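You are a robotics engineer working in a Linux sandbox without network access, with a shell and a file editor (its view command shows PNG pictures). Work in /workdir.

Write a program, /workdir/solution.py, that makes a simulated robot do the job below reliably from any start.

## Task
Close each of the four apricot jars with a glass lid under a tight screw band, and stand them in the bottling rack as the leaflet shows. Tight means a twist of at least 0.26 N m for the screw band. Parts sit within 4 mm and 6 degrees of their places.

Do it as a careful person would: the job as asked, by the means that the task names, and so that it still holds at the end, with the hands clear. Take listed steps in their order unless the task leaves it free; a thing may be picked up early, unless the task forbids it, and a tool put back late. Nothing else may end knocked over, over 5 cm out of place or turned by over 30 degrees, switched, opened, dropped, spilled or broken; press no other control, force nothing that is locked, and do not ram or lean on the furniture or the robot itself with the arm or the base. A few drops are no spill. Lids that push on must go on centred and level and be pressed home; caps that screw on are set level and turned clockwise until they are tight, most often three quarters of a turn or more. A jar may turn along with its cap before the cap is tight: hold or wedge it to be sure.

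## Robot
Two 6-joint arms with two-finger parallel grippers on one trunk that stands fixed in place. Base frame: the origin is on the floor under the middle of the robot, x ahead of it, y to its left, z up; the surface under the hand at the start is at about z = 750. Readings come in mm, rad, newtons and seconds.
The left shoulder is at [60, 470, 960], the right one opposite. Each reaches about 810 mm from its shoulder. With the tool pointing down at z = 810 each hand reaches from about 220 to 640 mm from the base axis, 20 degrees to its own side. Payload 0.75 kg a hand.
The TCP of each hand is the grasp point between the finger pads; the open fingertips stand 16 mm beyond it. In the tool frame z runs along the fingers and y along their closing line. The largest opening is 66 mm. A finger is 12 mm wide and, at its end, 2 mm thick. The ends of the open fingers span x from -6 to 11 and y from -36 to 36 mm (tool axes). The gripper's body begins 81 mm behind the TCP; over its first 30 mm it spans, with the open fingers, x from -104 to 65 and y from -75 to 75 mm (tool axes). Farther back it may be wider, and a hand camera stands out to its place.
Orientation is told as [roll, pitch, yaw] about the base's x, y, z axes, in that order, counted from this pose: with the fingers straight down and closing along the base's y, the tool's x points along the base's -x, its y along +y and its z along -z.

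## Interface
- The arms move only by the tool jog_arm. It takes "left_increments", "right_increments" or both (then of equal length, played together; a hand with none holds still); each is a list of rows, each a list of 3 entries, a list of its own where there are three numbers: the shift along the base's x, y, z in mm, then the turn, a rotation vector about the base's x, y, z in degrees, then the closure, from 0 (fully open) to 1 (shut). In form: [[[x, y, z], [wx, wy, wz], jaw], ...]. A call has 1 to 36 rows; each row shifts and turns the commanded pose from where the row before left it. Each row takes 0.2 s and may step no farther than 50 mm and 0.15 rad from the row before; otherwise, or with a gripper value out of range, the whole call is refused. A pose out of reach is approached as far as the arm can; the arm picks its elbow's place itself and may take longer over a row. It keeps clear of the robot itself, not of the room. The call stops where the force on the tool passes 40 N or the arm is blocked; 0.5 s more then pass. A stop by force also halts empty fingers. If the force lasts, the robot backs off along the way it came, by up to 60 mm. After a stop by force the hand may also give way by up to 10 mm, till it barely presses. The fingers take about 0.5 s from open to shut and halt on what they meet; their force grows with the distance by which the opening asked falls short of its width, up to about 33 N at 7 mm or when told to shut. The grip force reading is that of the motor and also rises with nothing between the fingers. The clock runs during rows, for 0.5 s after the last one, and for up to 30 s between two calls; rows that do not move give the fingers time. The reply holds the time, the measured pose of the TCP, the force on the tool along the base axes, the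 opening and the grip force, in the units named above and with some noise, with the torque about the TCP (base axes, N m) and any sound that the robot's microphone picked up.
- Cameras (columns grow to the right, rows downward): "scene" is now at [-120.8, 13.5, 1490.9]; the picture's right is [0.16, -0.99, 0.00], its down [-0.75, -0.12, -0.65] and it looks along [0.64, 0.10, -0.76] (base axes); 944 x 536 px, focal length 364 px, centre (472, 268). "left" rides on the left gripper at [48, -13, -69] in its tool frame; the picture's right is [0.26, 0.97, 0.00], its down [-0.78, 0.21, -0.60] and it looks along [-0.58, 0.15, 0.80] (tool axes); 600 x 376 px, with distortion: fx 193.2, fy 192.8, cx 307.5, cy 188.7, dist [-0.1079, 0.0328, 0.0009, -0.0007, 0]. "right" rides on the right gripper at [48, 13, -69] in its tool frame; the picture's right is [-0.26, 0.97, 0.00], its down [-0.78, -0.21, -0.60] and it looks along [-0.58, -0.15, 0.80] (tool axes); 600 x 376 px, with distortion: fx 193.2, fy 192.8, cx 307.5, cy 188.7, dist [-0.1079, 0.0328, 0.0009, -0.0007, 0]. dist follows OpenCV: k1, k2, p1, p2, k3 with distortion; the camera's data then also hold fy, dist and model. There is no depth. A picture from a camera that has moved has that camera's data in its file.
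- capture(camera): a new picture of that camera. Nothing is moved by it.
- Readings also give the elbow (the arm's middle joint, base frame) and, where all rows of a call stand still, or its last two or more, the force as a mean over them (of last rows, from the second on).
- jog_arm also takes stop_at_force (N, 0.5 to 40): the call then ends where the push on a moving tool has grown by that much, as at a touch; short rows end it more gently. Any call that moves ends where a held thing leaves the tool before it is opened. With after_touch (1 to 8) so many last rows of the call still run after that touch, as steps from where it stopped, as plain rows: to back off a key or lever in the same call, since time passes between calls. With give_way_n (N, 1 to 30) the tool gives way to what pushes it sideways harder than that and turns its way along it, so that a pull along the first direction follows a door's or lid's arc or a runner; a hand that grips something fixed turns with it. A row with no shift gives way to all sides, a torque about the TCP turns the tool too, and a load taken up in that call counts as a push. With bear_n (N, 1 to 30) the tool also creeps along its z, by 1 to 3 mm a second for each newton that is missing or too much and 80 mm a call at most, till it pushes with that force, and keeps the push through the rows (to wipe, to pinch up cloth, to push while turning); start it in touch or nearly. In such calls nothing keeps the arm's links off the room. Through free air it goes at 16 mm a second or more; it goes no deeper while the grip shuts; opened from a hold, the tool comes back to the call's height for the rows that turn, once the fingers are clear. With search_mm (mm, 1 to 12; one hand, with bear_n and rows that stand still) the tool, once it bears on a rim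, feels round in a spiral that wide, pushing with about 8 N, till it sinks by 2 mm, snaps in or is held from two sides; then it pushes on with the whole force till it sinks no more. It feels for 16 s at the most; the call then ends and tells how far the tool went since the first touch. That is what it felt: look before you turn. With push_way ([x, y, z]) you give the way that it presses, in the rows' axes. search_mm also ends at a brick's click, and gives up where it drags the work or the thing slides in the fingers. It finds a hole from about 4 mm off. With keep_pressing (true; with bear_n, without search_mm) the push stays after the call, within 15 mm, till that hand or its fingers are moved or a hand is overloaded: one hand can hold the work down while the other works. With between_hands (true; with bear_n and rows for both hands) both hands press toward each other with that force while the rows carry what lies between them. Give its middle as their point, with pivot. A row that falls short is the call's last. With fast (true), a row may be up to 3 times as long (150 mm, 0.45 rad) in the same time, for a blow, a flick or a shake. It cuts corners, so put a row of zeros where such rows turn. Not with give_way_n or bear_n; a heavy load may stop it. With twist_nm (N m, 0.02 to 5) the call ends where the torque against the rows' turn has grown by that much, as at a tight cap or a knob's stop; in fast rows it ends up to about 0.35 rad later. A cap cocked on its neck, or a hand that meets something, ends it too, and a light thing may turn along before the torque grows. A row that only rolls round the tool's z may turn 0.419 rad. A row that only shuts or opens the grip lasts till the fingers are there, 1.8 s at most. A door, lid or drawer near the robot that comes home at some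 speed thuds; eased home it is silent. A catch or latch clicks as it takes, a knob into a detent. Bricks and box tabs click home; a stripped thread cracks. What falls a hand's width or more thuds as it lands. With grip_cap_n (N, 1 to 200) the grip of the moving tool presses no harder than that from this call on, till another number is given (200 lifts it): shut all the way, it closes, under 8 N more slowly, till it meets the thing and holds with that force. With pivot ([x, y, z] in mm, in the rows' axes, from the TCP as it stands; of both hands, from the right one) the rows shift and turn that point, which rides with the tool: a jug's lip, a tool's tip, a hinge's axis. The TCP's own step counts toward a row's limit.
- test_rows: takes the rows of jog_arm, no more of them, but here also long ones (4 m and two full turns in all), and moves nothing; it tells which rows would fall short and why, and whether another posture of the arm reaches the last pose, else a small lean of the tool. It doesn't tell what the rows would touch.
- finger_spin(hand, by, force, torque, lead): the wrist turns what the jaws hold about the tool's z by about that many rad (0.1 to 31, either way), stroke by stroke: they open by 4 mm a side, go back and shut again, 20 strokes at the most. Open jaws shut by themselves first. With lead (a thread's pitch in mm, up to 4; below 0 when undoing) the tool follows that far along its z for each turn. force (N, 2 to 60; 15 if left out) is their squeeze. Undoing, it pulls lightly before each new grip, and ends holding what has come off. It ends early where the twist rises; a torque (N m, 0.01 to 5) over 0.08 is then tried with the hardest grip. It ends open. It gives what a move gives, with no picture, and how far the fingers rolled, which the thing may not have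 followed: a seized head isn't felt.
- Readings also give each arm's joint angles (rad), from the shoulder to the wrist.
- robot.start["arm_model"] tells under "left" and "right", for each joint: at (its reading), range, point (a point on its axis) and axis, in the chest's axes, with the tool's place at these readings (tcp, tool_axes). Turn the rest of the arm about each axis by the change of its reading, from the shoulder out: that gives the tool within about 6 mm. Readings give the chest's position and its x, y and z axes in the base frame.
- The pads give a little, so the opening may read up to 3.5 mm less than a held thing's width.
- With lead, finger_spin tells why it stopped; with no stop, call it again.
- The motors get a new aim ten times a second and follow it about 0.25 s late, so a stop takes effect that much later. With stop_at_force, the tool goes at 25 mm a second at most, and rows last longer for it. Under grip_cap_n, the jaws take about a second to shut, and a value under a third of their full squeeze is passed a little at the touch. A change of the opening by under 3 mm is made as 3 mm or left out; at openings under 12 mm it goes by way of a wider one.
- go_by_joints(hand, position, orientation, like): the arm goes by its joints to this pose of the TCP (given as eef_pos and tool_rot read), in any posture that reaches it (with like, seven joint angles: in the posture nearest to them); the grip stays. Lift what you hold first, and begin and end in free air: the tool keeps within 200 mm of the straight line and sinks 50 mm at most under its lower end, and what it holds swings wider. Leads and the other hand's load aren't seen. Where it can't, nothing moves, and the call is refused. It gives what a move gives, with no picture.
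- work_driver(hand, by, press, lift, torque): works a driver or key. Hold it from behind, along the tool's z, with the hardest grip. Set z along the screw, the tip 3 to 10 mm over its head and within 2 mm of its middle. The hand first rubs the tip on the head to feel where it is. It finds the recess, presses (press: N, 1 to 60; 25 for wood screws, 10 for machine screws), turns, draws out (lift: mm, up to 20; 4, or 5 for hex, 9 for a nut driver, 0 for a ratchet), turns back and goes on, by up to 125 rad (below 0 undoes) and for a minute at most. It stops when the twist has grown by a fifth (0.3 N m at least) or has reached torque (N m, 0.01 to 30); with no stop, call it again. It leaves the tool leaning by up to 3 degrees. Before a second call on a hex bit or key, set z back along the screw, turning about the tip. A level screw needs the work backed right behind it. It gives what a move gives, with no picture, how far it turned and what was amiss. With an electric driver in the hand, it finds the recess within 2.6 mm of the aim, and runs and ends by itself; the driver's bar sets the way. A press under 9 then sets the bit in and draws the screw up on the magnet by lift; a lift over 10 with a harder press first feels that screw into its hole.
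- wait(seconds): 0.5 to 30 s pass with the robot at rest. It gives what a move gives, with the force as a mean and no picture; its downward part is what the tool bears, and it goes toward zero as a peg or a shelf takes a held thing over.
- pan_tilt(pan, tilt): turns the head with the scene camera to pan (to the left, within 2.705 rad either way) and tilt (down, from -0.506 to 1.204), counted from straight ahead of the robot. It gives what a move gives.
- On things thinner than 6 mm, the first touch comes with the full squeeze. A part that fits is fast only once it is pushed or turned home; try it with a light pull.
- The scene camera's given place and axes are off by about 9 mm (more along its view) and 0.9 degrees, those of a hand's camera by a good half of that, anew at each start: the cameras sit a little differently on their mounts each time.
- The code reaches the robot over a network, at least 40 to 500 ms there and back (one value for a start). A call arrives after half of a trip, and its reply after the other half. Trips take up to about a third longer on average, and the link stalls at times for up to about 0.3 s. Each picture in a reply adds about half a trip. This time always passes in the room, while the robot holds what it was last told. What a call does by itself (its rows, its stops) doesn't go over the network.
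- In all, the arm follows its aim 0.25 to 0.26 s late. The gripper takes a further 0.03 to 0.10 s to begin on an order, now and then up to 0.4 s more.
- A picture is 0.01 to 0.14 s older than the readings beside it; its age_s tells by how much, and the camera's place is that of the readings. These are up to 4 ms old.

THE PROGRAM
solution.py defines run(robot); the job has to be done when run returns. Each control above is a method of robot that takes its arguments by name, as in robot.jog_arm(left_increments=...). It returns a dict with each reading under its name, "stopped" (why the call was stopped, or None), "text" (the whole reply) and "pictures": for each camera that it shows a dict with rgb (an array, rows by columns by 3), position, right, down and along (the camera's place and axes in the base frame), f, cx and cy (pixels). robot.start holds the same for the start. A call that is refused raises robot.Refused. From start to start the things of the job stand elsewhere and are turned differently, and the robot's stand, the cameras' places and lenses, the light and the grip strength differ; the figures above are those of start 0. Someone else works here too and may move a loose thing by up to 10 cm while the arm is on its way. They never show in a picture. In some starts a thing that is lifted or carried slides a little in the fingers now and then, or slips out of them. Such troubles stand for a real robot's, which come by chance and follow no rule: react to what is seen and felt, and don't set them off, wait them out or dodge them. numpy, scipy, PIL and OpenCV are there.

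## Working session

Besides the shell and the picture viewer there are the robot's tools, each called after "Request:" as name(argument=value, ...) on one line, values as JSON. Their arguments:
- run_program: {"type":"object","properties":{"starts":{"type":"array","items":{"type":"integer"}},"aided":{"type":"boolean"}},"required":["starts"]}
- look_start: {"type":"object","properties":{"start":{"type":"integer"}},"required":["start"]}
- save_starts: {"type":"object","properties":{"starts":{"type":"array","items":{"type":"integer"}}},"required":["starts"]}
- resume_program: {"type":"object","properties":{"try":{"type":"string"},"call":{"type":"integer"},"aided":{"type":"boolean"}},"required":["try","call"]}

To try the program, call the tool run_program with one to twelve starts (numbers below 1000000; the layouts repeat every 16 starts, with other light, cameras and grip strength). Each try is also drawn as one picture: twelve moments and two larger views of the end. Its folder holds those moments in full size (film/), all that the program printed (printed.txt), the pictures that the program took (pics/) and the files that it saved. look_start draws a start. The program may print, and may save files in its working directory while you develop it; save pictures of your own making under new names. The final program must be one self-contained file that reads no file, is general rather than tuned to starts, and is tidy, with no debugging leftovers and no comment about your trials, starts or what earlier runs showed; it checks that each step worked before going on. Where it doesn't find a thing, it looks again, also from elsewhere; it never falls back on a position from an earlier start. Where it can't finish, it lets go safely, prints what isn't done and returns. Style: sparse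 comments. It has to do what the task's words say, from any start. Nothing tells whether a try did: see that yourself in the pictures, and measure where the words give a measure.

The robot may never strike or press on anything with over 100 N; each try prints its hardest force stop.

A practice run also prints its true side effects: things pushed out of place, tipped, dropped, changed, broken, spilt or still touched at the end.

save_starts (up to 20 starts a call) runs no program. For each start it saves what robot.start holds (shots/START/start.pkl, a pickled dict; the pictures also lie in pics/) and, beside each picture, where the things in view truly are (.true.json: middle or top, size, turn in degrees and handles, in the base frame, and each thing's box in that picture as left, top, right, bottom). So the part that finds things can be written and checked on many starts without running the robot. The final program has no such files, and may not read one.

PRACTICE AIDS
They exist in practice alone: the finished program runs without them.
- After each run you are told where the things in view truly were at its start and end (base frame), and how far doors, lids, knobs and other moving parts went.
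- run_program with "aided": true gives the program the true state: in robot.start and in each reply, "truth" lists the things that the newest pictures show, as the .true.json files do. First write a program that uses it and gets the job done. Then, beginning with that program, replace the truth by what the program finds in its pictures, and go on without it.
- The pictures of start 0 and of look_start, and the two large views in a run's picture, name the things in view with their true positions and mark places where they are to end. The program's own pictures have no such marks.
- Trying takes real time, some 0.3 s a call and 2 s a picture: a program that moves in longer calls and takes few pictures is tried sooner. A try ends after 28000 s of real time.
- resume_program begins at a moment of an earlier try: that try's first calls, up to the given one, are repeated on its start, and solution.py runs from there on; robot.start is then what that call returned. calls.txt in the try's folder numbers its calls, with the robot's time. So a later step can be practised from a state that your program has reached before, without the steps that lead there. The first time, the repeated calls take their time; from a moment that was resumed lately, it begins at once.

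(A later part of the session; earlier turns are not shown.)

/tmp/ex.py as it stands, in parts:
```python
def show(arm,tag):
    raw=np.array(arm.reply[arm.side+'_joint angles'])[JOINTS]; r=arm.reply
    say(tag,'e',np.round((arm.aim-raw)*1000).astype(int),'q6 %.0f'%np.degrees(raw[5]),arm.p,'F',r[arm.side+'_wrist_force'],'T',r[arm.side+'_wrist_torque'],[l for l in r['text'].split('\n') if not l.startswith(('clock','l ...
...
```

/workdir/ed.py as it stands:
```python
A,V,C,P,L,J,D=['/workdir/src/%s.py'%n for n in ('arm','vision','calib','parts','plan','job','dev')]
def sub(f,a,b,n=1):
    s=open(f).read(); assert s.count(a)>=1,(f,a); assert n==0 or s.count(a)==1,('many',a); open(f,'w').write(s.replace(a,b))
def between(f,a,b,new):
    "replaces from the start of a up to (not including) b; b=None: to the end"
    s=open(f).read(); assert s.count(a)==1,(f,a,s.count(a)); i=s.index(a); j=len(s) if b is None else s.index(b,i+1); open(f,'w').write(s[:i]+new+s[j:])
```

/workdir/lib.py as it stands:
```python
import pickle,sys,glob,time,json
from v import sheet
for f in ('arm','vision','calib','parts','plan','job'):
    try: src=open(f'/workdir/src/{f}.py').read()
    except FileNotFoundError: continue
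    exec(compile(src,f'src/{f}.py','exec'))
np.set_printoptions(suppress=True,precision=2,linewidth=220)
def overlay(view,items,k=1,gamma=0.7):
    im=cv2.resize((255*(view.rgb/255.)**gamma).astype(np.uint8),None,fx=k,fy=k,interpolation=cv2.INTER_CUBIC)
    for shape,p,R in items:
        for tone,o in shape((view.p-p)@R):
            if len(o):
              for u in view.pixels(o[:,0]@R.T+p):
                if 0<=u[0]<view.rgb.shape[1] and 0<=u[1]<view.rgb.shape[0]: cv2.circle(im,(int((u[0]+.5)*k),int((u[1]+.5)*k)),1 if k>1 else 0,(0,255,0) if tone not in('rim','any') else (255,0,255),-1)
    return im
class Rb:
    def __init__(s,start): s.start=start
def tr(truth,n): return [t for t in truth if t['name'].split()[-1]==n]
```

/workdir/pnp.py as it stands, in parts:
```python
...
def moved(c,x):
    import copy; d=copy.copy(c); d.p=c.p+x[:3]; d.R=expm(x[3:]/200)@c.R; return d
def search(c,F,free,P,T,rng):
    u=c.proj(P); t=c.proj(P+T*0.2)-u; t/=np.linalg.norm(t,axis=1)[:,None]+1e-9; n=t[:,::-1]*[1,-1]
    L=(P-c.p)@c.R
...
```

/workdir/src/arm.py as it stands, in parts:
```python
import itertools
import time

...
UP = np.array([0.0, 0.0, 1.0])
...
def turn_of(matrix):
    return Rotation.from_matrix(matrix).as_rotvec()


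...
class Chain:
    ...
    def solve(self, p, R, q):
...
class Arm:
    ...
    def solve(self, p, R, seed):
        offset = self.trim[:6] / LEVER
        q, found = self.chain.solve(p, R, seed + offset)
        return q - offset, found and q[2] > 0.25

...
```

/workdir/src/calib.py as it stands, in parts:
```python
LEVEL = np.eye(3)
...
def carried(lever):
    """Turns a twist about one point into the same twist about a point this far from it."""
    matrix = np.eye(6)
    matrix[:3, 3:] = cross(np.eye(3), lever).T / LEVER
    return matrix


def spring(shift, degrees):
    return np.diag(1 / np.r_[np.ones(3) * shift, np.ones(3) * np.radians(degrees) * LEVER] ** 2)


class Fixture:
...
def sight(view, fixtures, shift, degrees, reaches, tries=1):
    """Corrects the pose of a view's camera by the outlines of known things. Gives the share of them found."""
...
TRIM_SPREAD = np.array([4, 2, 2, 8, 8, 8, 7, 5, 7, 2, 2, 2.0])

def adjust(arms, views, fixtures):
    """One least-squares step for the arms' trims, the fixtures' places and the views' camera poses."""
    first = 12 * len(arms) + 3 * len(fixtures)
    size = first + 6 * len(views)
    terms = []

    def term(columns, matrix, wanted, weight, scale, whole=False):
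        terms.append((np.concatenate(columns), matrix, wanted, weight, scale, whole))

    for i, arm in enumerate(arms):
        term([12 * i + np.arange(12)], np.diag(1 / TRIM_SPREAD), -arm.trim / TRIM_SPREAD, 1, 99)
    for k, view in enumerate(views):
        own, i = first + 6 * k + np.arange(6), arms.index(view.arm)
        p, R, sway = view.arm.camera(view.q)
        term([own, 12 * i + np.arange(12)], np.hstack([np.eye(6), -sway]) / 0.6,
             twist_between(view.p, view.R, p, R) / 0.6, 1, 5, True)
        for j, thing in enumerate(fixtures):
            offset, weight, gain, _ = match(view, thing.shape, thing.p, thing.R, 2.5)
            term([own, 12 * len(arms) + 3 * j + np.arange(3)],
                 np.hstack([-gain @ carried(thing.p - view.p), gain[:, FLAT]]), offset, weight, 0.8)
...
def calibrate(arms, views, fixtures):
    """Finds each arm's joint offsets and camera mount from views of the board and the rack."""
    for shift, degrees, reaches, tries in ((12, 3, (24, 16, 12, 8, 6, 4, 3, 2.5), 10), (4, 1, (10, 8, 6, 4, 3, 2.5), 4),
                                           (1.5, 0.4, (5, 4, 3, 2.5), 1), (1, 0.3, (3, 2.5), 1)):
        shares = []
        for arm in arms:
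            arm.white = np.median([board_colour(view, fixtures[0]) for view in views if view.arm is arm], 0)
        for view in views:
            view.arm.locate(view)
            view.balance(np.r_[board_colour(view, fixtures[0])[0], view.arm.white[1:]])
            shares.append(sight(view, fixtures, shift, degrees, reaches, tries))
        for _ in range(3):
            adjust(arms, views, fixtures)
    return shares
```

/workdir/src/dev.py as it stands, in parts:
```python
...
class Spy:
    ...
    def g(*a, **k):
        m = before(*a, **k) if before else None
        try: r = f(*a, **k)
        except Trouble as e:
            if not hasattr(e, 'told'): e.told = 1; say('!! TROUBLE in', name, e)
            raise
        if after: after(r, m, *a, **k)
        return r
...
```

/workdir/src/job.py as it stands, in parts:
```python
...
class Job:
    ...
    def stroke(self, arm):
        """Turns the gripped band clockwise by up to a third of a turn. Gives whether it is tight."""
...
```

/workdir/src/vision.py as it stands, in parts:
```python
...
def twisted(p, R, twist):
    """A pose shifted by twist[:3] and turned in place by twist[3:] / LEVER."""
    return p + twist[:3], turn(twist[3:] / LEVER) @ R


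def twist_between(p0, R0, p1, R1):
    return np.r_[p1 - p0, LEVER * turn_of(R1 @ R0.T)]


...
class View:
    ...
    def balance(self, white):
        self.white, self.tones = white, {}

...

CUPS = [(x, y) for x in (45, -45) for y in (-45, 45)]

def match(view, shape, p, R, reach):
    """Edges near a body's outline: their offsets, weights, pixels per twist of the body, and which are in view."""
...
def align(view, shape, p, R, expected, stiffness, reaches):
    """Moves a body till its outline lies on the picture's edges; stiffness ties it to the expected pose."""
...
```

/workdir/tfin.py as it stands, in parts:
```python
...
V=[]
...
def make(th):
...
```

View /tmp/f.png

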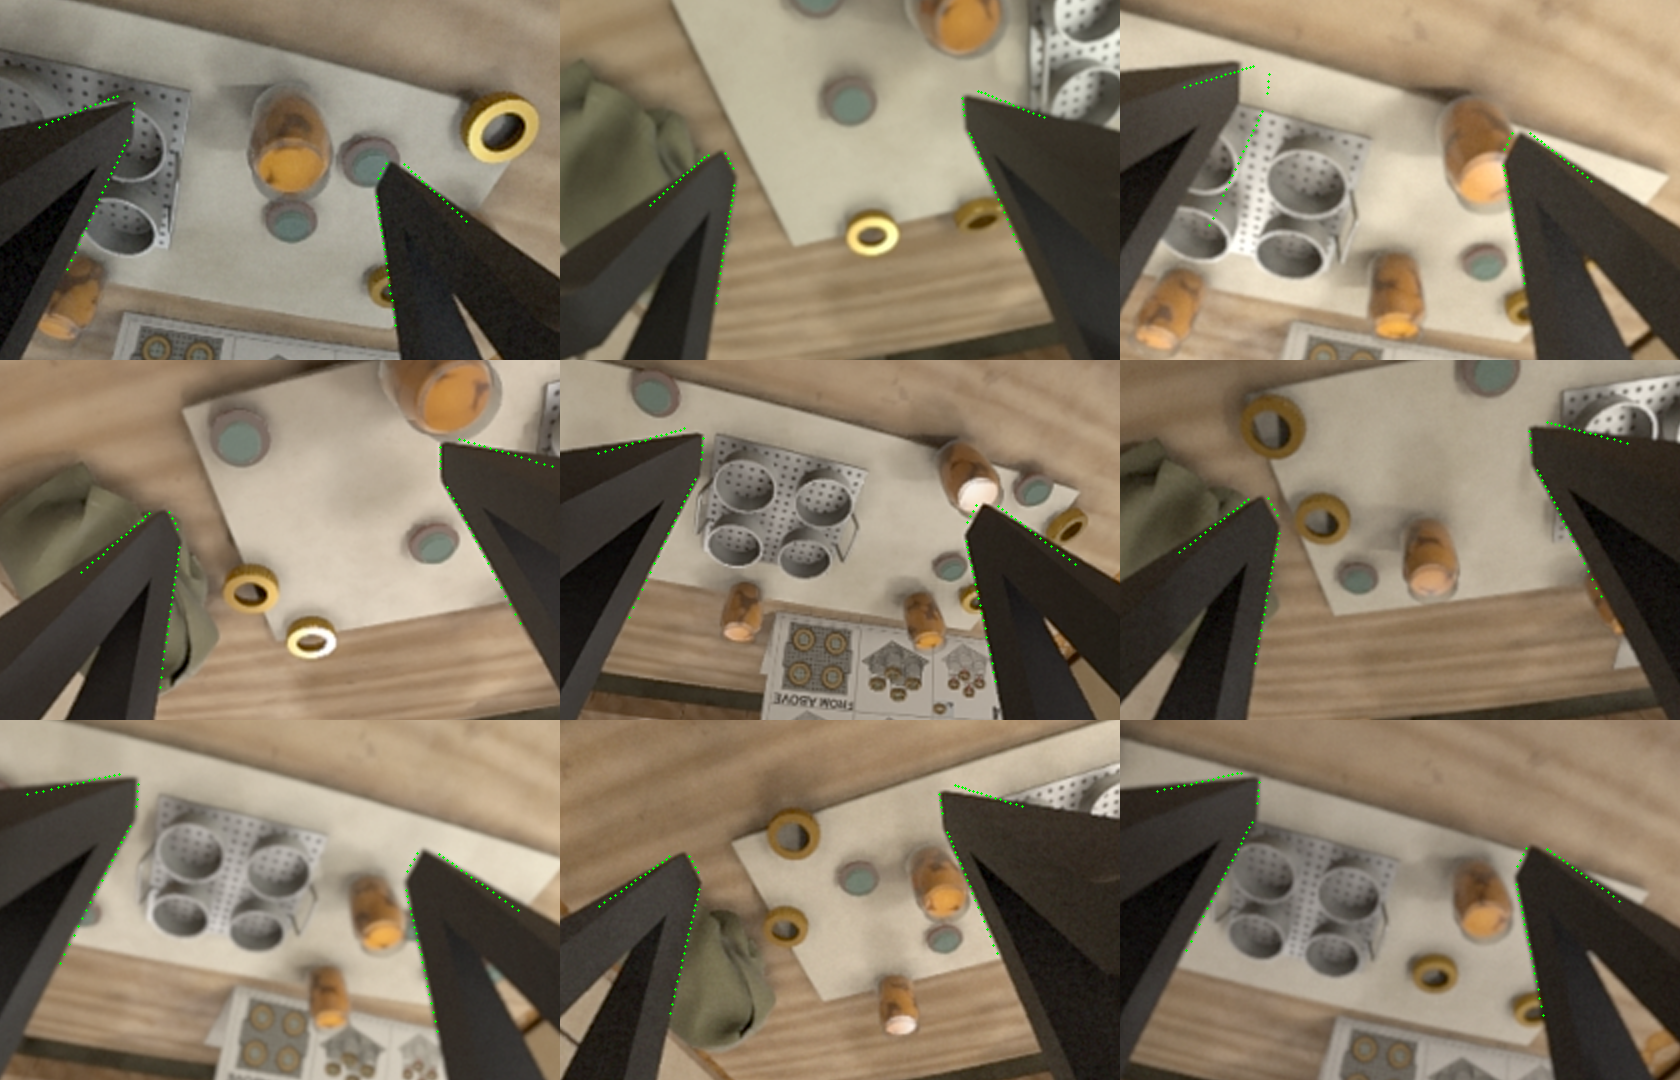

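```bash
cd /workdir; cat > tfin2.py <<'EOF'
from tfin import *
import tfin
th=tfin.th.copy(); th0=th.copy()
Z=np.zeros(3)
def fit(v,th,tries=8,start=None):
    best=None
    for k in range(tries):
        st=(np.random.randn(3)*4*(k>0),LEVEL) if start is None else start
        p,R,h,s,_=align(v,make(th),*st,(Z,LEVEL),spring(4.5,0.5),(12,8,6,4,3,2.5) if start is None else (3,2.5,2.5))
        if best is None or h>best[0]: best=(h,p,R)
    return best
P=[fit(v,th) for v in V]
sig=np.tile([3,2,.3,.3,3,1,.3,.05,1.],2)
for it in range(10):
    n=18+6*len(V); H=np.zeros((n,n)); g=np.zeros(n); res=[]
    H[:18,:18]+=np.diag(sig**-2); g[:18]+=(th0-th)/sig**2
    o0=make(th)(0)[0][1]
    D=np.stack([(make(th+1e-3*e)(0)[0][1][:,0]-o0[:,0])/1e-3 for e in np.eye(18)],-1)
    for k,(v,(h,p,R)) in enumerate(zip(V,P)):
        off,w,gain,seen=match(v,make(th),p,R,2.5)
        J=np.hstack([np.einsum('ni,nij->nj',gain[:,:3]@R,D),gain]); c=np.r_[np.arange(18),18+6*k+np.arange(6)]
        w=w/(1+(off/0.6)**2)*(h>40)
        H[np.ix_(c,c)]+=(J.T*w)@J; g[c]+=(J.T*w)@off
        # prior about the camera centre
        M=carried(v.p-p); S=M.T@spring(4.5,0.4)@M
        H[np.ix_(c[18:],c[18:])]+=S; g[c[18:]]+=S@twist_between(p,R,Z,LEVEL); res.append(off[w>0.2])
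    st=np.linalg.solve(H,g); th+=st[:18]
    P=[fit(v,th,1,twisted(p,R,st[18+6*k:][:6])) if it!=3 else fit(v,th) for k,(v,(h,p,R)) in enumerate(zip(V,P))]
    print(it,np.concatenate(res).std().round(3),np.median([x[0] for x in P]).round(1),th)
T=np.array([np.r_[p,np.degrees(turn_of(R))] for h,p,R in P])
print('mean L',T[::2].mean(0),'R',T[1::2].mean(0),'std',T.std(0)); print(np.sort([x[0] for x in P])[:12])
print(np.sqrt(np.diag(np.linalg.inv(H)))[:18])
pickle.dump((th,P),open('/tmp/fin.pkl','wb'))
ims=[overlay(v,[(make(th),p,R)],2)[200:560,340:900] for v,(h,p,R) in zip(V[:9],P)]
cv2.imwrite('/tmp/f.png',np.vstack([np.hstack(ims[i:i+3]) for i in range(0,9,3)])[:,:,::-1])
EOF
python3 tfin2.py
```

```text
[ 47.85 -12.67 -70.06] [0.41 0.25 0.26] [ 47.83  12.68 -69.5 ] 0.06781419786518338
0 0.505 69.1 [ 6.73 36.15  0.2   0.33 -2.44 32.66 -0.33  0.08 15.86  7.51 34.65  0.17  0.42 -2.   32.46 -0.33  0.08 15.3 ]
1 0.367 72.3 [ 7.1  35.39  0.21  0.39 -2.42 32.69 -0.35  0.09 15.84  7.29 35.06  0.21  0.41 -1.97 32.38 -0.35  0.09 15.3 ]
2 0.203 72.4 [ 7.2  35.    0.21  0.41 -2.45 32.73 -0.35  0.09 15.8   7.24 35.11  0.21  0.4  -2.04 32.39 -0.35  0.09 15.32]
3 0.2 73.5 [ 7.24 34.96  0.21  0.41 -2.42 32.71 -0.35  0.1  15.77  7.23 35.09  0.21  0.4  -2.06 32.37 -0.35  0.1  15.37]
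4 0.197 73.5 [ 7.59 34.9   0.21  0.41 -2.2  32.91 -0.35  0.09 15.95  7.76 34.87  0.21  0.41 -1.59 32.32 -0.35  0.1  15.04]
5 0.194 73.4 [ 7.59 34.91  0.21  0.41 -2.21 32.91 -0.35  0.09 15.96  7.77 34.85  0.21  0.41 -1.59 32.32 -0.35  0.1  15.04]
6 0.195 73.5 [ 7.59 34.9   0.21  0.41 -2.21 32.91 -0.35  0.09 15.95  7.77 34.84  0.21  0.41 -1.59 32.32 -0.35  0.1  15.04]
7 0.194 73.5 [ 7.59 34.9   0.21  0.41 -2.21 32.91 -0.35  0.09 15.95  7.77 34.84  0.21  0.41 -1.59 32.32 -0.35  0.1  15.04]
8 0.194 73.5 [ 7.59 34.9   0.21  0.41 -2.21 32.91 -0.35  0.09 15.95  7.77 34.84  0.21  0.41 -1.59 32.32 -0.35  0.1  15.04]
9 0.195 73.5 [ 7.59 34.91  0.21  0.41 -2.21 32.91 -0.35  0.09 15.95  7.77 34.84  0.21  0.41 -1.59 32.32 -0.35  0.1  15.04]
mean L [ 0.79 -0.2  -0.94 -0.03 -0.    0.05] R [-0.11 -0.15  0.41  0.02  0.   -0.05] std [3.96 3.17 5.04 0.22 0.16 0.25]
[20.94 51.44 63.71 66.78 66.87 67.17 67.52 67.56 68.69 68.9  68.92 68.96]
[0.65 0.85 0.01 0.03 0.69 0.51 0.01 0.   0.79 0.65 0.81 0.01 0.03 0.69 0.51 0.01 0.   0.79]
```

```bash
cd /workdir; sed -e 's/^P=\[fit(v,th) for v in V\]/th,P=pickle.load(open("\/tmp\/fin.pkl","rb")); th=np.tile((th[:9]+th[9:])\/2,2); th[[5,14]]=33; th[[8,17]]=16; th0=th.copy()/' -e 's/^sig=.*/sig=np.tile([3,2,.3,.3,3,.01,.3,.05,.01],2)/' -e 's/^    o0=make/    E=np.hstack([np.eye(9),-np.eye(9)]); H[:18,:18]+=1e6*E.T@E\n    o0=make/' -e 's/pickle.dump.*//' -e 's/range(10)/range(6)/' tfin2.py > tfin3.py; python3 tfin3.py; cat tcal.py
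```

```text
[ 47.85 -12.67 -70.06] [0.41 0.25 0.26] [ 47.83  12.68 -69.5 ] 0.06781419786518338
0 0.535 73.5 [ 7.63 35.28  0.21  0.42 -2.06 33.   -0.35  0.09 16.    7.63 35.28  0.21  0.42 -2.06 33.   -0.35  0.09 16.  ]
1 0.197 73.5 [ 7.61 35.24  0.21  0.42 -2.09 33.   -0.35  0.09 16.    7.61 35.24  0.21  0.42 -2.09 33.   -0.35  0.09 16.  ]
2 0.197 73.5 [ 7.61 35.24  0.21  0.42 -2.09 33.   -0.35  0.09 16.    7.61 35.24  0.21  0.42 -2.09 33.   -0.35  0.09 16.  ]
3 0.197 72.9 [ 7.61 35.24  0.21  0.42 -2.09 33.   -0.35  0.09 16.    7.61 35.24  0.21  0.42 -2.09 33.   -0.35  0.09 16.  ]
4 0.198 72.9 [ 7.54 35.31  0.21  0.42 -2.14 33.   -0.35  0.09 16.    7.54 35.31  0.21  0.42 -2.14 33.   -0.35  0.09 16.  ]
5 0.199 72.9 [ 7.54 35.31  0.21  0.42 -2.14 33.   -0.35  0.09 16.    7.54 35.31  0.21  0.42 -2.14 33.   -0.35  0.09 16.  ]
mean L [ 0.45 -0.03 -0.66 -0.02  0.    0.06] R [-0.56 -0.42  1.19  0.01 -0.   -0.03] std [3.88 3.25 5.25 0.22 0.16 0.26]
[ 7.31 55.56 55.86 63.65 66.93 67.19 67.2  67.27 67.44 68.14 68.8  68.98]
[0.53 0.5  0.01 0.02 0.51 0.01 0.01 0.   0.01 0.53 0.5  0.01 0.02 0.51 0.01 0.01 0.   0.01]
from lib import *
USE=range(11)
def load(run,seed=0):
    D=pickle.load(open(run+'/cal.pkl','rb')); rb=Rb(dict(D['start'],pictures=D['first']))
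    arms=[Arm(rb,'left'),Arm(rb,'right')]; views=[]; rest=[]
    B=np.array(tr(D['start']['truth'],'board')[0]['centre'])+[0,0,6.]
    v=View(D['scene']); board,sh=find_board(v); rack,sr=find_rack(v,board); fx=[board,rack]
    for a in arms:
        for i,v in enumerate([v for v in D['views'] if v['side']==a.side]):
            a.q=v['q']; (views if i in USE else rest).append(a.view_of(v['pic']))
    return D,arms,views,rest,fx,B
if __name__=='__main__':
  for s in sys.argv[1:]:
    D,arms,views,rest,fx,B=load(f'runs/017_start{s}'); t=time.time(); e0=fx[0].p-B
    sh=calibrate(arms,views,fx)
    print(s,'t%.1f'%(time.time()-t),'board err',e0[:2].round(),(fx[0].p-B)[:2],np.degrees(turn_of(fx[0].R))[2].round(2),'rack',(fx[1].p-fx[0].p)@fx[0].R,np.degrees(turn_of(fx[1].R@fx[0].R.T))[2].round(2))
    for a in arms:
        vs=[v for v in views if v.arm is a]
        E=np.array([twist_between(v.p,v.R,*a.camera(v.q)[:2]) for v in vs]); print('  ',a.trim.round(1),'miss %.1f %.1f'%(np.linalg.norm(E,axis=1).mean(),np.linalg.norm(E,axis=1).max()),'share %.2f'%np.mean([x for x,v in zip(sh,views) if v.arm is a]))
    for v in rest: v.arm.locate(v); v.balance(v.arm.white)
    sheet([overlay(v,[(f.shape,f.p,f.R) for f in fx])//(2-v.clear[...,None]) for v in (views[0],views[4],views[-1])],3)
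    pickle.dump((arms,views+rest,fx,B,D['truth']),open(f'/tmp/cal{s}.pkl','wb'))
```

```bash
cd /workdir; cp -r src old/src_d; ls runs | grep 017; python3 tcal.py $(ls runs | grep 017 | sed 's/.*start//' | head -6 | tr '\n' ' ') > /tmp/before.txt; python3 - <<'EOF'
from ed import *
sub(V,'''    "rim":''','''    "dark": lambda light, red, yellow: -1.5 * np.exp(light),
    "rim":''')
sub(V,'''CUPS = [''','''def fingers_shape(eye):
    """The ends of the open fingers, in the tool's frame."""
    edges = np.vstack([stroke([8.2, 36.6, 13], [13.5, 47.1, -12], [1, 1, 0], 16),
                       stroke([-3.2, 33.3, 13], [-16.1, 36.6, -24], [-1, -1, 0], 20),
                       stroke([-0.6, 33, 16], [6.1, 33, 16], UP, 4)])
    return [("dark", np.vstack([edges, edges * [1, -1, 1]]))]


CUPS = [''')
sub(C,'''def adjust(arms, views, fixtures):''','''def sight_fingers(arm, views):
    """Finds where a hand's camera sits from how its fingers show. Gives a view of them with the room blurred away."""
    own = copy.copy(views[0])
    own.raw, own.clear = np.mean([view.raw for view in views], 0), np.ones_like(own.clear)
    own.balance(np.median([view.white for view in views], 0))
    own.p, own.R = arm.mount
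    sight(own, [Fixture(fingers_shape, 0 * UP, LEVEL)], 5, 0.3, (16, 12, 8, 6, 4, 3, 2.5), 16)
    arm.trim[6:] = twist_between(*arm.mount, own.p, own.R)
    return own


def adjust(arms, own_views, views, fixtures):''')
sub(C,'''    for i, arm in enumerate(arms):
        term([12 * i + np.arange(12)], np.diag(1 / TRIM_SPREAD), -arm.trim / TRIM_SPREAD, 1, 99)
''','''    for i, (arm, own) in enumerate(zip(arms, own_views)):
        term([12 * i + np.arange(12)], np.diag(1 / TRIM_SPREAD), -arm.trim / TRIM_SPREAD, 1, 99)
        own.p, own.R = twisted(*arm.mount, arm.trim[6:])
        offset, weight, gain, _ = match(own, fingers_shape, 0 * UP, LEVEL, 2.5)
        term([12 * i + 6 + np.arange(6)], -gain @ carried(-own.p), offset, weight, 0.8)
''')
sub(C,'''    for shift, degrees, reaches, tries in ((12''','''    own_views = [sight_fingers(arm, [view for view in views if view.arm is arm]) for arm in arms]
    for shift, degrees, reaches, tries in ((12''')
sub(C,"adjust(arms, views, fixtures)\n    return","adjust(arms, own_views, views, fixtures)\n    return")
sub(A,"import itertools\n","import copy\nimport itertools\n")
EOF
python3 tcal.py $(ls runs | grep 017 | sed 's/.*start//' | head -6 | tr '\n' ' ') > /tmp/after.txt; cat /tmp/before.txt; echo; cat /tmp/after.txt
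```

```text
017_start12
017_start2
017_start36
017_start37
017_start38
017_start39
017_start42
017_start45
12 t8.5 board err [-15.  -5.] [2.02 4.15] 0.35 rack [-14.42   0.15  -0.  ] 0.03
   [ 1.2 -0.5 -0.1 -5.7  1.3  2.2  1.1 -1.7 -3.9  2.5  0.  -0.1] miss 0.7 1.2 share 0.58
   [-2.5 -0.3  0.7 10.8 -6.2  3.7 -2.5  3.9 -1.1 -1.2  0.3  0.1] miss 0.9 1.3 share 0.65
2 t6.2 board err [-35.   5.] [-3.2   2.91] 0.2 rack [-14.82   0.28   0.  ] -0.05
   [  3.4   0.    0.9 -10.8   2.7   8.2  -2.9  -1.1   6.2  -0.8   0.2  -0.5] miss 0.9 1.3 share 0.61
   [  2.8  -0.4  -0.3  -2.3  -1.5 -12.4  -0.6  -1.3   2.1  -2.   -0.6  -0.7] miss 0.8 1.3 share 0.70
36 t7.3 board err [15. 10.] [ 1.2  -6.03] -0.45 rack [-14.71  -0.1    0.  ] -0.09
   [-1.6 -0.8 -0.4 11.2 -3.1  0.1  0.6  8.  -3.8  0.9 -0.4 -0.3] miss 0.8 1.3 share 0.66
   [-4.3 -1.1  0.9  5.1  3.9 -0.3 -2.2  2.  -2.6 -0.9  0.2 -0.1] miss 0.7 1.2 share 0.73
37 t8.6 board err [ 20. -10.] [2.52 2.49] 0.31 rack [-14.29  -0.07  -0.  ] -0.0
   [ -3.2  -1.1   0.7   7.3  -0.4  -5.1  10.    4.1 -11.   -1.2   1.6   0.1] miss 0.7 1.3 share 0.60
   [ 2.4 -0.5  0.3 -4.1 -7.1 -8.9  2.7  5.3 -8.   0.4  0.2 -0.8] miss 0.7 1.4 share 0.69
38 t8.8 board err [0. 0.] [-0.67 -1.64] -0.18 rack [-14.12   0.42   0.  ] -0.13
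   [  2.6   0.5   0.1  -4.8  -2.6  13.6 -10.2   4.1   8.1  -0.9  -0.6  -0.9] miss 0.7 1.3 share 0.65
   [-0.3  0.9 -0.9 -2.9  3.3 -1.6  7.3 -0.6 -1.1  2.2  0.9 -0. ] miss 0.8 1.3 share 0.62
39 t9.1 board err [-10.  -5.] [-3.87 -4.76] -0.47 rack [-14.61  -0.02  -0.  ] 0.03
   [ 3.7 -0.6 -0.  -3.1 -2.2 -2.3  7.  -6.9 -7.4  0.7 -0.8  0.4] miss 0.7 1.2 share 0.68
   [-0.3  0.8 -0.2 -3.7  6.4 -3.5  2.7  6.  -3.5  1.1  0.2 -0.4] miss 0.7 1.4 share 0.69

12 t9.3 board err [-15.  -5.] [2.08 3.94] 0.36 rack [-14.44   0.28  -0.  ] 0.03
   [ 1.3 -1.1  0.4 -5.8  1.1  2.4  1.  -2.1 -2.8  2.3  0.1  0.1] miss 0.7 1.1 share 0.58
   [-2.6 -0.2  0.6 10.8 -6.2  5.1 -2.5  3.8 -1.4 -1.2  0.3 -1.5] miss 0.9 1.4 share 0.65
2 t8.9 board err [-35.   5.] [-2.22  3.02] 0.23 rack [-14.87   0.29   0.  ] -0.04
   [  3.2  -0.5   1.  -10.7   2.7   7.6  -3.4  -1.2   7.6  -0.8   0.4  -0.9] miss 1.1 1.5 share 0.61
   [  2.6  -0.5  -0.1  -2.3  -1.9 -14.8  -2.   -0.8   2.2  -2.2  -0.4   1.4] miss 0.9 1.5 share 0.70
36 t9.4 board err [15. 10.] [ 1.86 -5.67] -0.44 rack [-14.77  -0.28   0.  ] -0.09
   [-1.8 -0.9 -0.4 11.2 -3.2  3.8  0.3  8.1 -3.6  0.8 -0.3  3.6] miss 0.9 1.3 share 0.66
   [-4.6 -1.3  1.3  5.2  3.5 -1.4 -3.4  3.2 -2.2 -0.9  0.4  0.6] miss 1.0 1.8 share 0.73
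37 t9.4 board err [ 20. -10.] [3.31 2.94] 0.45 rack [-14.34   0.1   -0.  ] 0.01
   [-3.5 -1.7  1.2  7.3 -0.5 -5.6  9.9  3.2 -9.7 -1.3  1.7 -0.6] miss 0.7 1.6 share 0.60
   [ 2.3  0.3 -0.3 -4.2 -7.4 -8.3  1.3  4.4 -9.3  0.3  0.3 -1.7] miss 1.0 1.3 share 0.70
38 t8.9 board err [0. 0.] [-0.41 -1.38] -0.13 rack [-14.22   0.37   0.  ] -0.12
   [ 2.6 -0.2  0.6 -4.9 -2.6 12.9 -9.9  4.   9.6 -1.  -0.6 -1.7] miss 0.8 1.5 share 0.65
   [-0.1  0.3 -0.8 -3.   3.4 -1.4  7.4 -1.5  0.5  2.3  0.9 -0.1] miss 1.0 1.7 share 0.63
39 t9.1 board err [-10.  -5.] [-3.39 -4.59] -0.51 rack [-14.65  -0.17  -0.  ] 0.03
   [ 3.6 -0.9  0.3 -3.1 -2.4 -1.5  6.4 -6.7 -7.   0.7 -0.8  1.5] miss 0.8 1.1 share 0.68
   [-0.5  0.3  0.1 -3.6  6.4 -4.1  2.3  7.  -2.3  1.1  0.4  0. ] miss 1.0 1.4 share 0.69
```

```bash
cd /workdir; sed -n 4,34p runs/042_start51/log.txt | cut -c1-200; grep -h "  hold\|lowered" runs/042_start49/log.txt runs/042_start48/log.txt | cut -c1-170 | head -50
```

```text
  91 #79 pick open jar [474.9 252.9 804. ] T0 s1.06 jar err [-3.8  1.5 -0. ] T0 y-90
 107 #82   inspect l open jar [479.1 251.5 804. ] T0 s0.81 jar err [0.4 0.1 0. ] T0 y-90 change 4.5
 110 #84   inspect l open jar [479.2 251.3 804. ] T0 s0.76 jar err [ 0.4 -0.1  0. ] T0 y-90 change 0.2
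 117 #88   closed in l miss [-0.3  0.6 -1. ] lag [ 0.3 -0.4  0.4] lean 0
 118 #89   grip l 56.7 [478.8 251.3 817.9]
 120 #91   hold l w56.7 [-0.4  1.2 12.4] [ 0.2 -0.1] open jar [479.3 252.9 837.5] T0 s0.75 jar err [0.6 0.5 0.5] T0 y-90
 125 #95   hold l w56.7 [-0.2  1.3 12.4] [ 0.2 -0.1] open jar [320.    0.6 846.5] T0 s0.83 jar err [ 0.5 -0.5  3.5] T1 y-121
 130 #98   lowered l -2 miss [0.6 0.4 5.7] lag [ 0.3 -0.8 -3.9] lean 0
 133 #101   inspect l open jar [320.4   0.1 792. ] T0 s0.86 jar err [ 0.8 -1.   0. ] T0 y-121 change 0.4
 137 #104 survey j(320,0)0.9 j(639,255)1.3 j(668,-163)1.3 j(476,-70)1.1 b(586,421)1.5 b(479,459)1.7 b(502,-266)1.6 b(383,-203)1.5 l(462,-153)1.7 l(510,329)1.7 l(595,-74)1.7 l(575,500)1.5
 137 #104 pick glass lid [510.4 329.1 772. ] T0 s1.66 lid err [-1.7 -1.1 -0. ] T0 y-135
 144 #108   inspect l glass lid [511.8 330.  772. ] T0 s1.71 lid err [-0.3 -0.2 -0. ] T0 y-135 change 1.7
 147 #110   inspect l glass lid [511.3 330.2 772. ] T0 s1.51 lid err [-0.7 -0.  -0. ] T0 y-135 change 0.5
 151 #113   closed in l miss [0.4 0.4 0.8] lag [ 0.3  0.6 -0.9] lean 0
 152 #114   grip l 32.0 [511.8 330.7 791.1]
 154 #116   hold l w32.0 [-0.2  1.  19.2] [ 0.1 -0. ] glass lid [512.3 331.9 805.7] T0 s1.54 lid err [-0.7  0.6 -0.3] T0 y-136
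 159 #120   hold l w32.0 [-0.3  1.  19.1] [ 0.1 -0. ] glass lid [330.  -15.2 894.8] T19 s1.46 lid err [ 0.4 -0.2  1.8] T19 y-176
 159 #120   inspect l open jar [320.3   0.6 792. ] T0 s0.82 jar err [ 0.7 -0.5  0. ] T0 y-121 change 0.5
 166 #124   lowered l -1 miss [-0.3  0.1  3.8] lag [ 1.3  0.2 -3.6] lean 0
 169 #127   cover l off [-0.6  0.1 47.6] glass lid [319.7   0.7 839.6] T3 s1.69 lid err [ 1.1 -0.4  1.6] T0 y-177 | jar err [ 0.7 -0.5  0. ] T0 y-121
 172 #130 survey J(320,0)0.8 j(639,255)1.3 j(668,-163)1.3 j(476,-70)1.1 b(586,421)1.5 b(479,459)1.7 b(502,-266)1.6 b(383,-203)1.5 l(462,-153)1.7 l(595,-74)1.7 l(575,500)1.5
 172 #130 pick screw band [ 383.5 -203.9  771. ] T0 s1.49 band err [-0.2 -1.7 -0. ] T0 y55
 179 #133   inspect r screw band [ 384.2 -203.4  771. ] T0 s1.63 band err [ 0.5 -1.2 -0. ] T0 y55 change 0.8
 181 #135   inspect r screw band [ 384.5 -203.2  771. ] T0 s1.68 band err [ 0.8 -1.  -0. ] T0 y55 change 0.3
 186 #138   closed in r miss [-0.7  0.4 -0.4] lag [-0.  -0.5 -0.2] lean 0
 187 #139   grip r 54.1 [ 383.7 -202.8  782.1]
 189 #141   hold r w54.1 [-0.4 -0.  10.8] [0.2 0. ] screw band [ 384.4 -200.4  807.7] T0 s1.58 band err [ 0.7 -0.3 -0.3] T0 y55
 193 #145   hold r w54.1 [ 0.5 -0.1 14.5] [0.2 0. ] screw band [327.8  16.3 901.2] T19 s1.44 band err [ 0.1 -0.8 -0.8] T18 y76
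 193 #145   inspect r jar with a lid [317.5  -0.9 792. ] T0 s1.36 jar err [-2.1 -2.   0. ] T0 y-121 change 3.2
 201 #149   lowered r -1 miss [1.5 1.8 9.5] lag [-1.5 -1.1 -5. ] lean 1
 204 #152   cover r off [ 1.1  0.9 44.5] screw band [318.5   0.  836.5] T2 s1.64 band err [-1.1 -1.1 -1.5] T0 y75 | jar err [-2.1 -2.   0. ] T0 y-121
 132 #90   hold r w47.7 [32.7  0.1 36.4] [-46.2   0.1] open jar [683.1 -92.3 836.5] T2 s0.97 jar err [-2.7 -2.   0.5] T3 y-171
 140 #95   hold r w47.7 [32.1  0.5 37. ] [-45.    0.1] open jar [319.   -0.1 892.8] T1 s1.01 jar err [-2.  -2.8 -1.2] T2 y-140
 155 #105   lowered r -2 miss [1.2 1.6 2.8] lag [0.2 0.3 0.7] lean 52
 184 #122   hold r w57.3 [-0.3 -0.3 11.6] [ 0. -0.] open jar [ 436.8 -194.9  839.8] T0 s1.13 jar err [-0.9 -0.6  1.8] T0 y84
 187 #125   hold r w57.3 [-0.1 -0.4 11.6] [ 0. -0.] open jar [318.5  -0.5 846.5] T0 s0.93 jar err [-0.6 -2.2  1.5] T0 y123
 193 #128   lowered r -2 miss [-0.   1.   3.5] lag [ 0.4  0.5 -1.9] lean 0
 221 #149   hold r w32.1 [-1.1 -0.4 18. ] [0.2 0.1] glass lid [ 521. -317.  807.] T0 s1.39 lid err [-0.7 -0.3 -0. ] T0 y11
 225 #152   hold r w32.1 [-1.2 -0.5 17.9] [0.2 0.1] glass lid [326.8  19.5 898.5] T20 s1.52 lid err [-1.  -0.2 -0.5] T20 y52
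 233 #156   lowered r -1 miss [ 0.4 -0.6  0.9] lag [-0.1  1.  -0.8] lean 0
 261 #175   hold r w55.8 [ 0.7 -0.4 10.8] [-0.  -0.1] screw band [ 622.  -376.1  810. ] T0 s1.32 band err [-1.2 -0.3  2. ] T1 y-144
 265 #178   hold r w55.8 [ 0.6 -0.5 10.7] [-0.  -0.1] screw band [324.9  16.7 905.7] T20 s1.43 band err [-1.  -1.1  0.7] T20 y-123
 273 #182   lowered r -1 miss [ 0.8 -0.1  2.1] lag [-0.7  0.2 -2.6] lean 0
 476 #296   hold l w57.3 [-0.4  0.6 14. ] [-0.1  0. ] open jar [432.4 154.2 835.4] T1 s0.89 jar err [-0.3  0.6  0.4] T0 y62
 479 #299   hold l w57.3 [-0.4  0.7 13.8] [-0.1  0. ] open jar [299.6  40.4 846.6] T0 s0.81 jar err [-1.1  1.8 -0.4] T0 y32
 484 #302   lowered l -2 miss [ 0.3 -0.1  1.9] lag [ 0.3 -0.7 -1.2] lean 0
 519 #326   hold l w32.1 [ 2.1  0.7 26.7] [-1.2 -0. ] glass lid [575.8 239.9 806. ] T0 s1.61 lid err [ 0.7 -1.  -0. ] T0 y168
 524 #330   hold l w32.1 [ 2.2  0.8 26.7] [-1.2 -0. ] glass lid [309.7  24.3 888. ] T19 s1.53 lid err [-0.1  0.7 -2. ] T19 y130
 532 #334   lowered l -1 miss [ 0.2 -0.9  0.4] lag [-0.2 -0.7  0.6] lean 1
 558 #352   hold l w54.6 [ 1.6  0.4 11. ] [-8. -0.] screw band [631.1 324.5 809.9] T0 s1.49 band err [-0.2 -0.8  2.9] T0 y-90
 565 #357   hold l w54.6 [ 1.6  0.5 11.1] [-8. -0.] screw band [306.4  27.2 903.4] T12 s1.47 band err [-1.4  1.6  0.4] T12 y-139
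 573 #361   lowered l -1 miss [ 0.3 -0.2  1.6] lag [ 0.2 -0.3 -1. ] lean 8
 119 #91   hold r w57.0 [10.2  0.3  7.9] [-42.7  -0.3] open jar [634.3 -72.8 838.8] T1 s0.80 jar err [-2.8 -3.3  2.8] T1 y72
 125 #96   hold r w57.0 [10.2  0.7  7.9] [-42.7  -0.3] open jar [315.9   1.7 871.5] T1 s0.79 jar err [-3.1 -2.9  0.5] T1 y93
 132 #99   lowered r -2 miss [-0.7 -1.4 16.9] lag [ 0.3  0.1 -5. ] lean 48
 158 #120   hold r w32.3 [ 0.  -0.3 18.7] [0.1 0.1] glass lid [ 451.5 -387.5  807.8] T0 s1.47 lid err [-0.5 -0.5 -0.2] T1 y-8
 164 #125   hold r w32.0 [-0.1 -0.4 18.7] [0.1 0.1] glass lid [328.   19.  897.8] T20 s1.55 lid err [ 1.  -0.6 -1.2] T20 y39
 170 #129   lowered r -1 miss [-0.  -0.1  1.3] lag [-0.4  0.  -1.2] lean 0
 191 #146   hold l w56.0 [ 0.6  0.9 10.7] [ 2. -0.] screw band [381.5 273.3 806.5] T2 s1.45 band err [ 0.3 -0.5  0.5] T1 y-125
 196 #150   hold l w56.0 [ 0.7  1.  10.7] [ 1.9 -0. ] screw band [331.3 -13.9 903.8] T18 s1.47 band err [ 1.3 -1.5  0.8] T17 y-156
 203 #154   lowered l -1 miss [ 0.8 -0.5  2. ] lag [-0.4  0.9 -3.4] lean 2
```

```bash
cd /workdir; grep -h -o "stopped.*" runs/04*/calls.txt | sed 's/[0-9]\+/N/g' | sort | uniq -c | sort -rn | head -12 | cut -c1-330; sed -n 192,196p runs/042_start51/calls.txt | cut -c1-300; cat mv.py; python3 mv.py 042_start51 r 190 206
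```

```text
192 273.7 s jog_arm
193 274.6 s jog_arm
194 277.1 s jog_arm
195 278.6 s jog_arm
196 280.0 s jog_arm
from lib import *
run,side,a,b=sys.argv[1],sys.argv[2],int(sys.argv[3]),int(sys.argv[4])
d=glob.glob(f'runs/{run}*')[0]; M=pickle.load(open(d+'/moves.pkl','rb'))
st=pickle.load(open(f'shots/{int(d.split("start")[1])%16}/start.pkl','rb')); arm=Arm(Rb(st),{'l':'left','r':'right'}[side])
np.set_printoptions(precision=1,suppress=True,linewidth=200)
for m in M:
    if m['side'][0]==side and a<=m['n']<=b: print(m['n'],'%.1f'%m['t'],'aim',arm.chain.pose(m['aim'])[0],'at',arm.chain.pose(m['q'])[0],'e',np.round((m['aim']-m['q'])*1000).astype(int),'q',np.round(np.degrees(m['q'])).astype(int),'w%.0f'%m['w'],'F',np.array(m['F']),'Tz',m['T'][2],'STOP'*m['stopped'])
190 268.3 aim [319.2  -6.8 836.5] at [318.5  -7.7 832. ] e [-1 -7 -3  3  3 -2] q [ 61  44  65  -1  72 154] w66 F [0.8 1.8 1.9] Tz -0.03 
191 272.0 aim [319.2  -6.8 836.5] at [318.6  -9.7 830.3] e [ 0 -9 -5  3  0 -8] q [61 45 65 -1 72 34] w66 F [-4.1 -7.   1.1] Tz 0.02 
192 273.7 aim [319.2  -6.8 836.5] at [318.1  -8.9 829.9] e [-1 -9 -6  3  4 -8] q [61 45 65 -1 72 34] w55 F [-0.4 -0.8  3.6] Tz -0.01 
193 274.6 aim [318.8  -7.6 831.7] at [318.2  -8.8 829.7] e [ 0 -4  1  1 -5 -6] q [61 45 65 -1 72 34] w55 F [1.3 2.6 7.2] Tz 0.0 
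194 277.1 aim [318.8  -7.6 831.7] at [317.9  -7.7 828.8] e [  -1   -4   -3   -1    5 1695] q [61 45 66 -1 71 57] w55 F [ 0.2 -0.3  3.9] Tz -0.12 STOP
195 278.6 aim [317.9  -7.7 828.8] at [317.8  -7.7 828.9] e [-2 -1  2  5 -3 39] q [61 45 65 -1 72 57] w55 F [-1.2 -3.2 -1.8] Tz 0.36 
196 280.0 aim [317.9  -7.7 828.8] at [317.6  -7.6 828.9] e [-2 -1  2  5 -3 48] q [61 45 65 -1 72 58] w55 F [0.7 0.3 1.7] Tz 0.53 
197 281.4 aim [317.9  -7.7 828.8] at [317.6  -7.5 828.9] e [-4  0  1  8 -1 43] q [61 45 66 -1 71 62] w55 F [2.3 2.5 4.3] Tz 0.42 
198 285.7 aim [317.9  -7.7 828.8] at [315.6  -8.3 828.9] e [-13 -18  33  27 -46  69] q [ 62  46  64  -3  74 150] w55 F [ -6.8 -10.4  -3.5] Tz 0.94 
199 286.6 aim [317.9  -7.7 828.8] at [315.9  -8.3 828.9] e [-12 -19  35  27 -48  -2] q [ 62  46  64  -2  74 150] w55 F [-3.3 -3.9 -3.1] Tz 0.0 
200 287.6 aim [317.9  -7.7 828.8] at [317.4  -9.1 828.5] e [ -8 -19  35  24 -47   1] q [ 62  46  64  -2  74 150] w66 F [-0.7 -3.5 -0.5] Tz 0.06 
201 291.2 aim [317.9  -7.7 828.8] at [318.6  -7.2 832.6] e [ 2  5  4 -4 -5  8] q [61 44 65 -1 72 33] w66 F [-0.2 -2.5  0.6] Tz -0.05 
202 293.0 aim [317.9  -7.7 828.8] at [318.4  -7.1 832.5] e [ 2  5  3 -6 -4 16] q [61 44 65 -1 72 33] w56 F [1.5 1.9 2.7] Tz 0.02 
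203 293.8 aim [319.   -5.7 834.4] at [318.3  -7.1 832.5] e [ 2 -4  1 -6 -7 15] q [61 44 65 -1 72 33] w56 F [-2.1 -4.2 -4.6] Tz 0.04 
204 297.5 aim [319.   -5.8 834.4] at [316.6  -6.5 833.6] e [-11 -17  28  22 -41 410] q [ 62  45  64  -2  74 130] w54 F [1.8 4.3 1.3] Tz -0.23 STOP
205 298.9 aim [316.6  -6.5 833.6] at [316.7  -6.5 833.5] e [ 0  0  0  0  0 36] q [ 62  45  64  -2  74 130] w54 F [2.7 4.7 5.1] Tz 0.21 
206 300.4 aim [316.6  -6.5 833.6] at [316.3  -6.2 833.5] e [-2  0 -1  2  2 53] q [ 62  45  64  -2  73 131] w54 F [1.7 3.2 4.2] Tz 0.52 
```

```bash
cd /workdir; python3 mv.py 042_start50 l 127 141; echo; python3 mv.py 042_start49 l 268 283; grep -rh "commanded pose" runs/*/printed.txt runs/*/log.txt 2>/dev/null | awk '{ if (length($0)>200) print }' | cut -c1-420 | sort -u | head -8
```

```text
127 219.3 aim [379.3 324.5 836.2] at [378.7 324.6 836. ] e [  0  -3   4  -1 -10   5] q [ 23  13 119   3  47   1] w66 F [ 0.3 -0.7  3. ] Tz -0.06 
128 221.4 aim [378.5 323.7 820. ] at [378.1 324.4 820.5] e [ 2  1  0  0 -4  3] q [ 23  15 120   3  44   2] w66 F [0.5 0.  2.2] Tz 0.02 
129 223.0 aim [378.5 323.7 820. ] at [377.8 324.2 820.3] e [ 1  0  1 -1 -6  3] q [ 23  15 120   3  44   2] w57 F [-2.8  1.4  5.3] Tz -0.01 
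130 225.5 aim [384.7 320.1 872. ] at [378.1 323.1 856.4] e [  0 -37 -10   0   1   1] q [ 23  11 118   3  50   2] w48 F [ 1.  -0.2 -2.2] Tz -0.01 STOP
131 227.0 aim [378.1 323.1 856.4] at [378.  323.2 856.3] e [ 0  0 -1  0  1 -1] q [ 23  11 118   3  50   2] w48 F [ 0.8 -0.6 -2.1] Tz -0.04 
132 228.9 aim [384.  319.9 898. ] at [380.9 321.9 885.1] e [  1 -31  -7   2   5  -5] q [ 23   7 116   3  55   2] w48 F [ 0.4 -0.2 -7.3] Tz 0.02 
133 230.3 aim [382.4 319.4 898.1] at [381.9 320.8 888.4] e [  4 -30   3  -2  -1   2] q [ 23   7 116   3  55   1] w48 F [ 5.7 -3.1 -4.6] Tz 0.02 
134 231.9 aim [325.1 312.8 874.7] at [322.3 315.5 864. ] e [  4 -36   1  -1  -4  -9] q [ 29   3 128   3  49 -29] w48 F [ 5.1 -4.1 -4.9] Tz 0.05 
135 234.2 aim [322.8 315.2 828.2] at [325.1 315.3 841. ] e [  4  40   3   0 -22   6] q [ 29   5 130   3  43 -29] w48 F [-8.6  7.3 35.2] Tz -0.1 
136 235.7 aim [321.  316.  809.2] at [325.  315.5 841.2] e [  6  91  24   2 -93   9] q [ 29   5 130   3  43 -29] w48 F [-3.1  2.2  3.7] Tz -0.04 STOP
137 237.3 aim [326.1 317.2 778.7] at [326.  314.9 841.4] e [   2  186   37   -9 -215    7] q [ 29   5 130   3  42 -29] w48 F [-1.1  1.  -1.2] Tz 0.08 STOP
138 238.7 aim [326.  314.9 841.4] at [325.9 315.3 841.6] e [-1  0  1  5 -3 -5] q [ 29   5 130   3  42 -29] w66 F [-1.   0.2 -0.1] Tz 0.02 
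139 240.9 aim [327.2 310.9 928.8] at [325.4 312.3 920.1] e [ -1 -24  -5   3   2  -6] q [ 29  -5 124   3  58 -29] w66 F [ 0.4  0.4 -4.1] Tz -0.04 
140 242.1 aim [332.3 315.4 934.1] at [329.4 314.8 925.6] e [ -9 -29   3   5 -11  -7] q [ 29  -5 123   3  59 -28] w66 F [ 0.8  0.5 -3.9] Tz -0.01 
141 244.3 aim [ 317.9  587.4 1012.8] at [ 317.2  586.5 1001.6] e [ -1 -25 -14  -1   7   9] q [-27 -14 116   3  76  -3] w66 F [ 1.2  0.8 -4.1] Tz -0.01 

268 430.3 aim [313.4  48.1 875.9] at [316.   48.2 865.2] e [  6 -35  14   2  12  34] q [ 47  32 128 -34 -62   4] w66 F [ 2.7 -3.3 -6.8] Tz 0.01 
269 432.3 aim [314.2  45.4 918.1] at [317.5  45.1 907.5] e [  9 -34  14  10  12  29] q [ 47  25 128 -37 -58   7] w66 F [ 2.4 -3.4 -5.2] Tz -0.01 
270 433.2 aim [337.8  50.1 929.2] at [337.5  52.2 915.5] e [  8 -32   0  13  16  22] q [ 45  24 127 -37 -56   5] w66 F [-0.2 -1.4 -4.8] Tz -0.02 
271 434.4 aim [349.2  53.8 937.7] at [350.   54.6 923.4] e [  6 -34   5  12   8  21] q [ 44  23 126 -37 -55   4] w66 F [-1.1  0.  -5.5] Tz -0.03 
272 436.0 aim [522.1 403.2 948.7] at [367.1  62.8 930.6] e [-630 -234  -69  261  813  -53] q [ 46  16 125 -33 -36   4] w66 F [-3.5  2.3  0.8] Tz 0.06 STOP
273 437.6 aim [361.1  71.4 988.2] at [357.6  64.5 954. ] e [ -7 -84   6   2  33  31] q [ 46  12 125 -40 -33  10] w66 F [  6.6 -11.9 -16.9] Tz 0.09 
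274 438.6 aim [374.8  73.6 976.8] at [360.1  64.6 957.1] e [-22 -42  -9  24  36   0] q [ 46  12 125 -41 -33  10] w66 F [ -8.1  -3.8 -11.4] Tz 0.15 
275 440.2 aim [ 314.   591.  1009.6] at [370.   70.4 963. ] e [-1275  -421  -133   615  1721  -214] q [ 47   9 124 -35 -22   9] w66 F [-2.4  1.9  2.4] Tz 0.09 STOP
276 441.7 aim [ 365.    77.4 1025.2] at [361.9  72.7 994.5] e [ -7 -60  -7  -4  15  13] q [ 48   4 123 -50 -17  24] w66 F [  0.8  -5.9 -10.5] Tz 0.17 
277 442.9 aim [ 377.6   83.7 1017.3] at [364.   72.8 997. ] e [-27 -38  -8  22  23 -18] q [ 48   4 122 -50 -17  24] w66 F [-5.9 -7.9 -8.2] Tz 0.1 
278 444.4 aim [ 314.   591.  1009.6] at [ 367.8   80.9 1001.7] e [-1312  -295   -93   815  1472  -505] q [ 50   2 121 -46  -7  25] w66 F [-3.2  2.2  0.9] Tz 0.1 STOP
279 446.0 aim [ 361.3   89.5 1061.9] at [ 358.5   80.8 1036.5] e [ -13  -54   -4 -141    1  144] q [  50   -3  119 -112   -6   91] w66 F [-1.5 -7.  -6.1] Tz 0.23 
280 447.2 aim [ 361.3   89.5 1061.9] at [ 361.6   83.6 1045.2] e [  -4  -39    0 -137    1  141] q [  50   -3  118 -112   -6   91] w66 F [ 0.2 -0.7 -1.9] Tz -0.11 
281 449.8 aim [ 361.3   89.5 1061.9] at [ 362.1   83.5 1046.6] e [  -4  -38    2 -148    0  151] q [  50   -3  118 -112   -6   91] w66 F [ 1.  -1.6 -1.4] Tz -0.07 
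282 450.8 aim [ 377.8   95.2 1073.2] at [ 378.9   89.5 1059.1] e [ -4 -35   6 -57   4  60] q [  48   -4  117 -106   -5   85] w66 F [ 0.2 -1.3 -1.2] Tz -0.12 
283 453.8 aim [ 314.   591.  1009.6] at [313.2 590.3 998.4] e [ -2 -29 -10   2   2  -2] q [-25 -14 117   0  77  -3] w66 F [ 1.9  0.1 -3.5] Tz -0.02 
 104 #69    reply go_by_joints stopped (right hand): the arm was blocked; the commanded pose is now the measured one ['stops so far: 1', 'stopped (right hand): the arm was blocked; the commanded pose is now the measured one']
 105 #70    reply jog_arm stopped in row 4 (right hand): the arm was blocked; the commanded pose is now the measured one ['stops so far: 1', 'stopped in row 4 (right hand): the arm was blocked; the commanded pose is now the measured one']
 126 #75    reply jog_arm stopped in row 4 (right hand): the arm was blocked; the commanded pose is now the measured one ['stops so far: 1', 'stopped in row 4 (right hand): the arm was blocked; the commanded pose is now the measured one']
 126 #76 10 stopped in row 4 (right hand): the arm was blocked; the commanded pose is now the measured one [30.7 65.5 36.8 -3.4 22.7  4.9] [709.2 -78.8 857.2] [-8.4, -5.9, -2.0] [0.06, -0.16, 0.0] 54.0 [[708.0, -83.0, 818.0]]
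 217 #159    reply jog_arm stopped in row 14 (left hand): the torque grew by the amount asked; the commanded pose is now the measured one ['stopped in row 14 (left hand): the torque grew by the amount asked; the commanded pose is now the measured one']
 222 #148    reply jog_arm stopped in row 16 (left hand): the torque grew by the amount asked; the commanded pose is now the measured one ['stopped in row 16 (left hand): the torque grew by the amount asked; the commanded pose is now the measured one']
 224 #169    reply jog_arm stopped in row 14 (left hand): the torque grew by the amount asked; the commanded pose is now the measured one ['stopped in row 14 (left hand): the torque grew by the amount asked; the commanded pose is now the measured one']
 233 #149    reply jog_arm stopped in row 1 (left hand): the force on the tool passed its limit at 53 N (the readings are from after the stop); the commanded pose is now the measured one ['stops so far: 1, the hardest at 53 N', 'stopped in row 1 (left hand): the force on the tool passed its limit at 53 N (the readings are from after the stop); the commanded pose is now the measured one']
```

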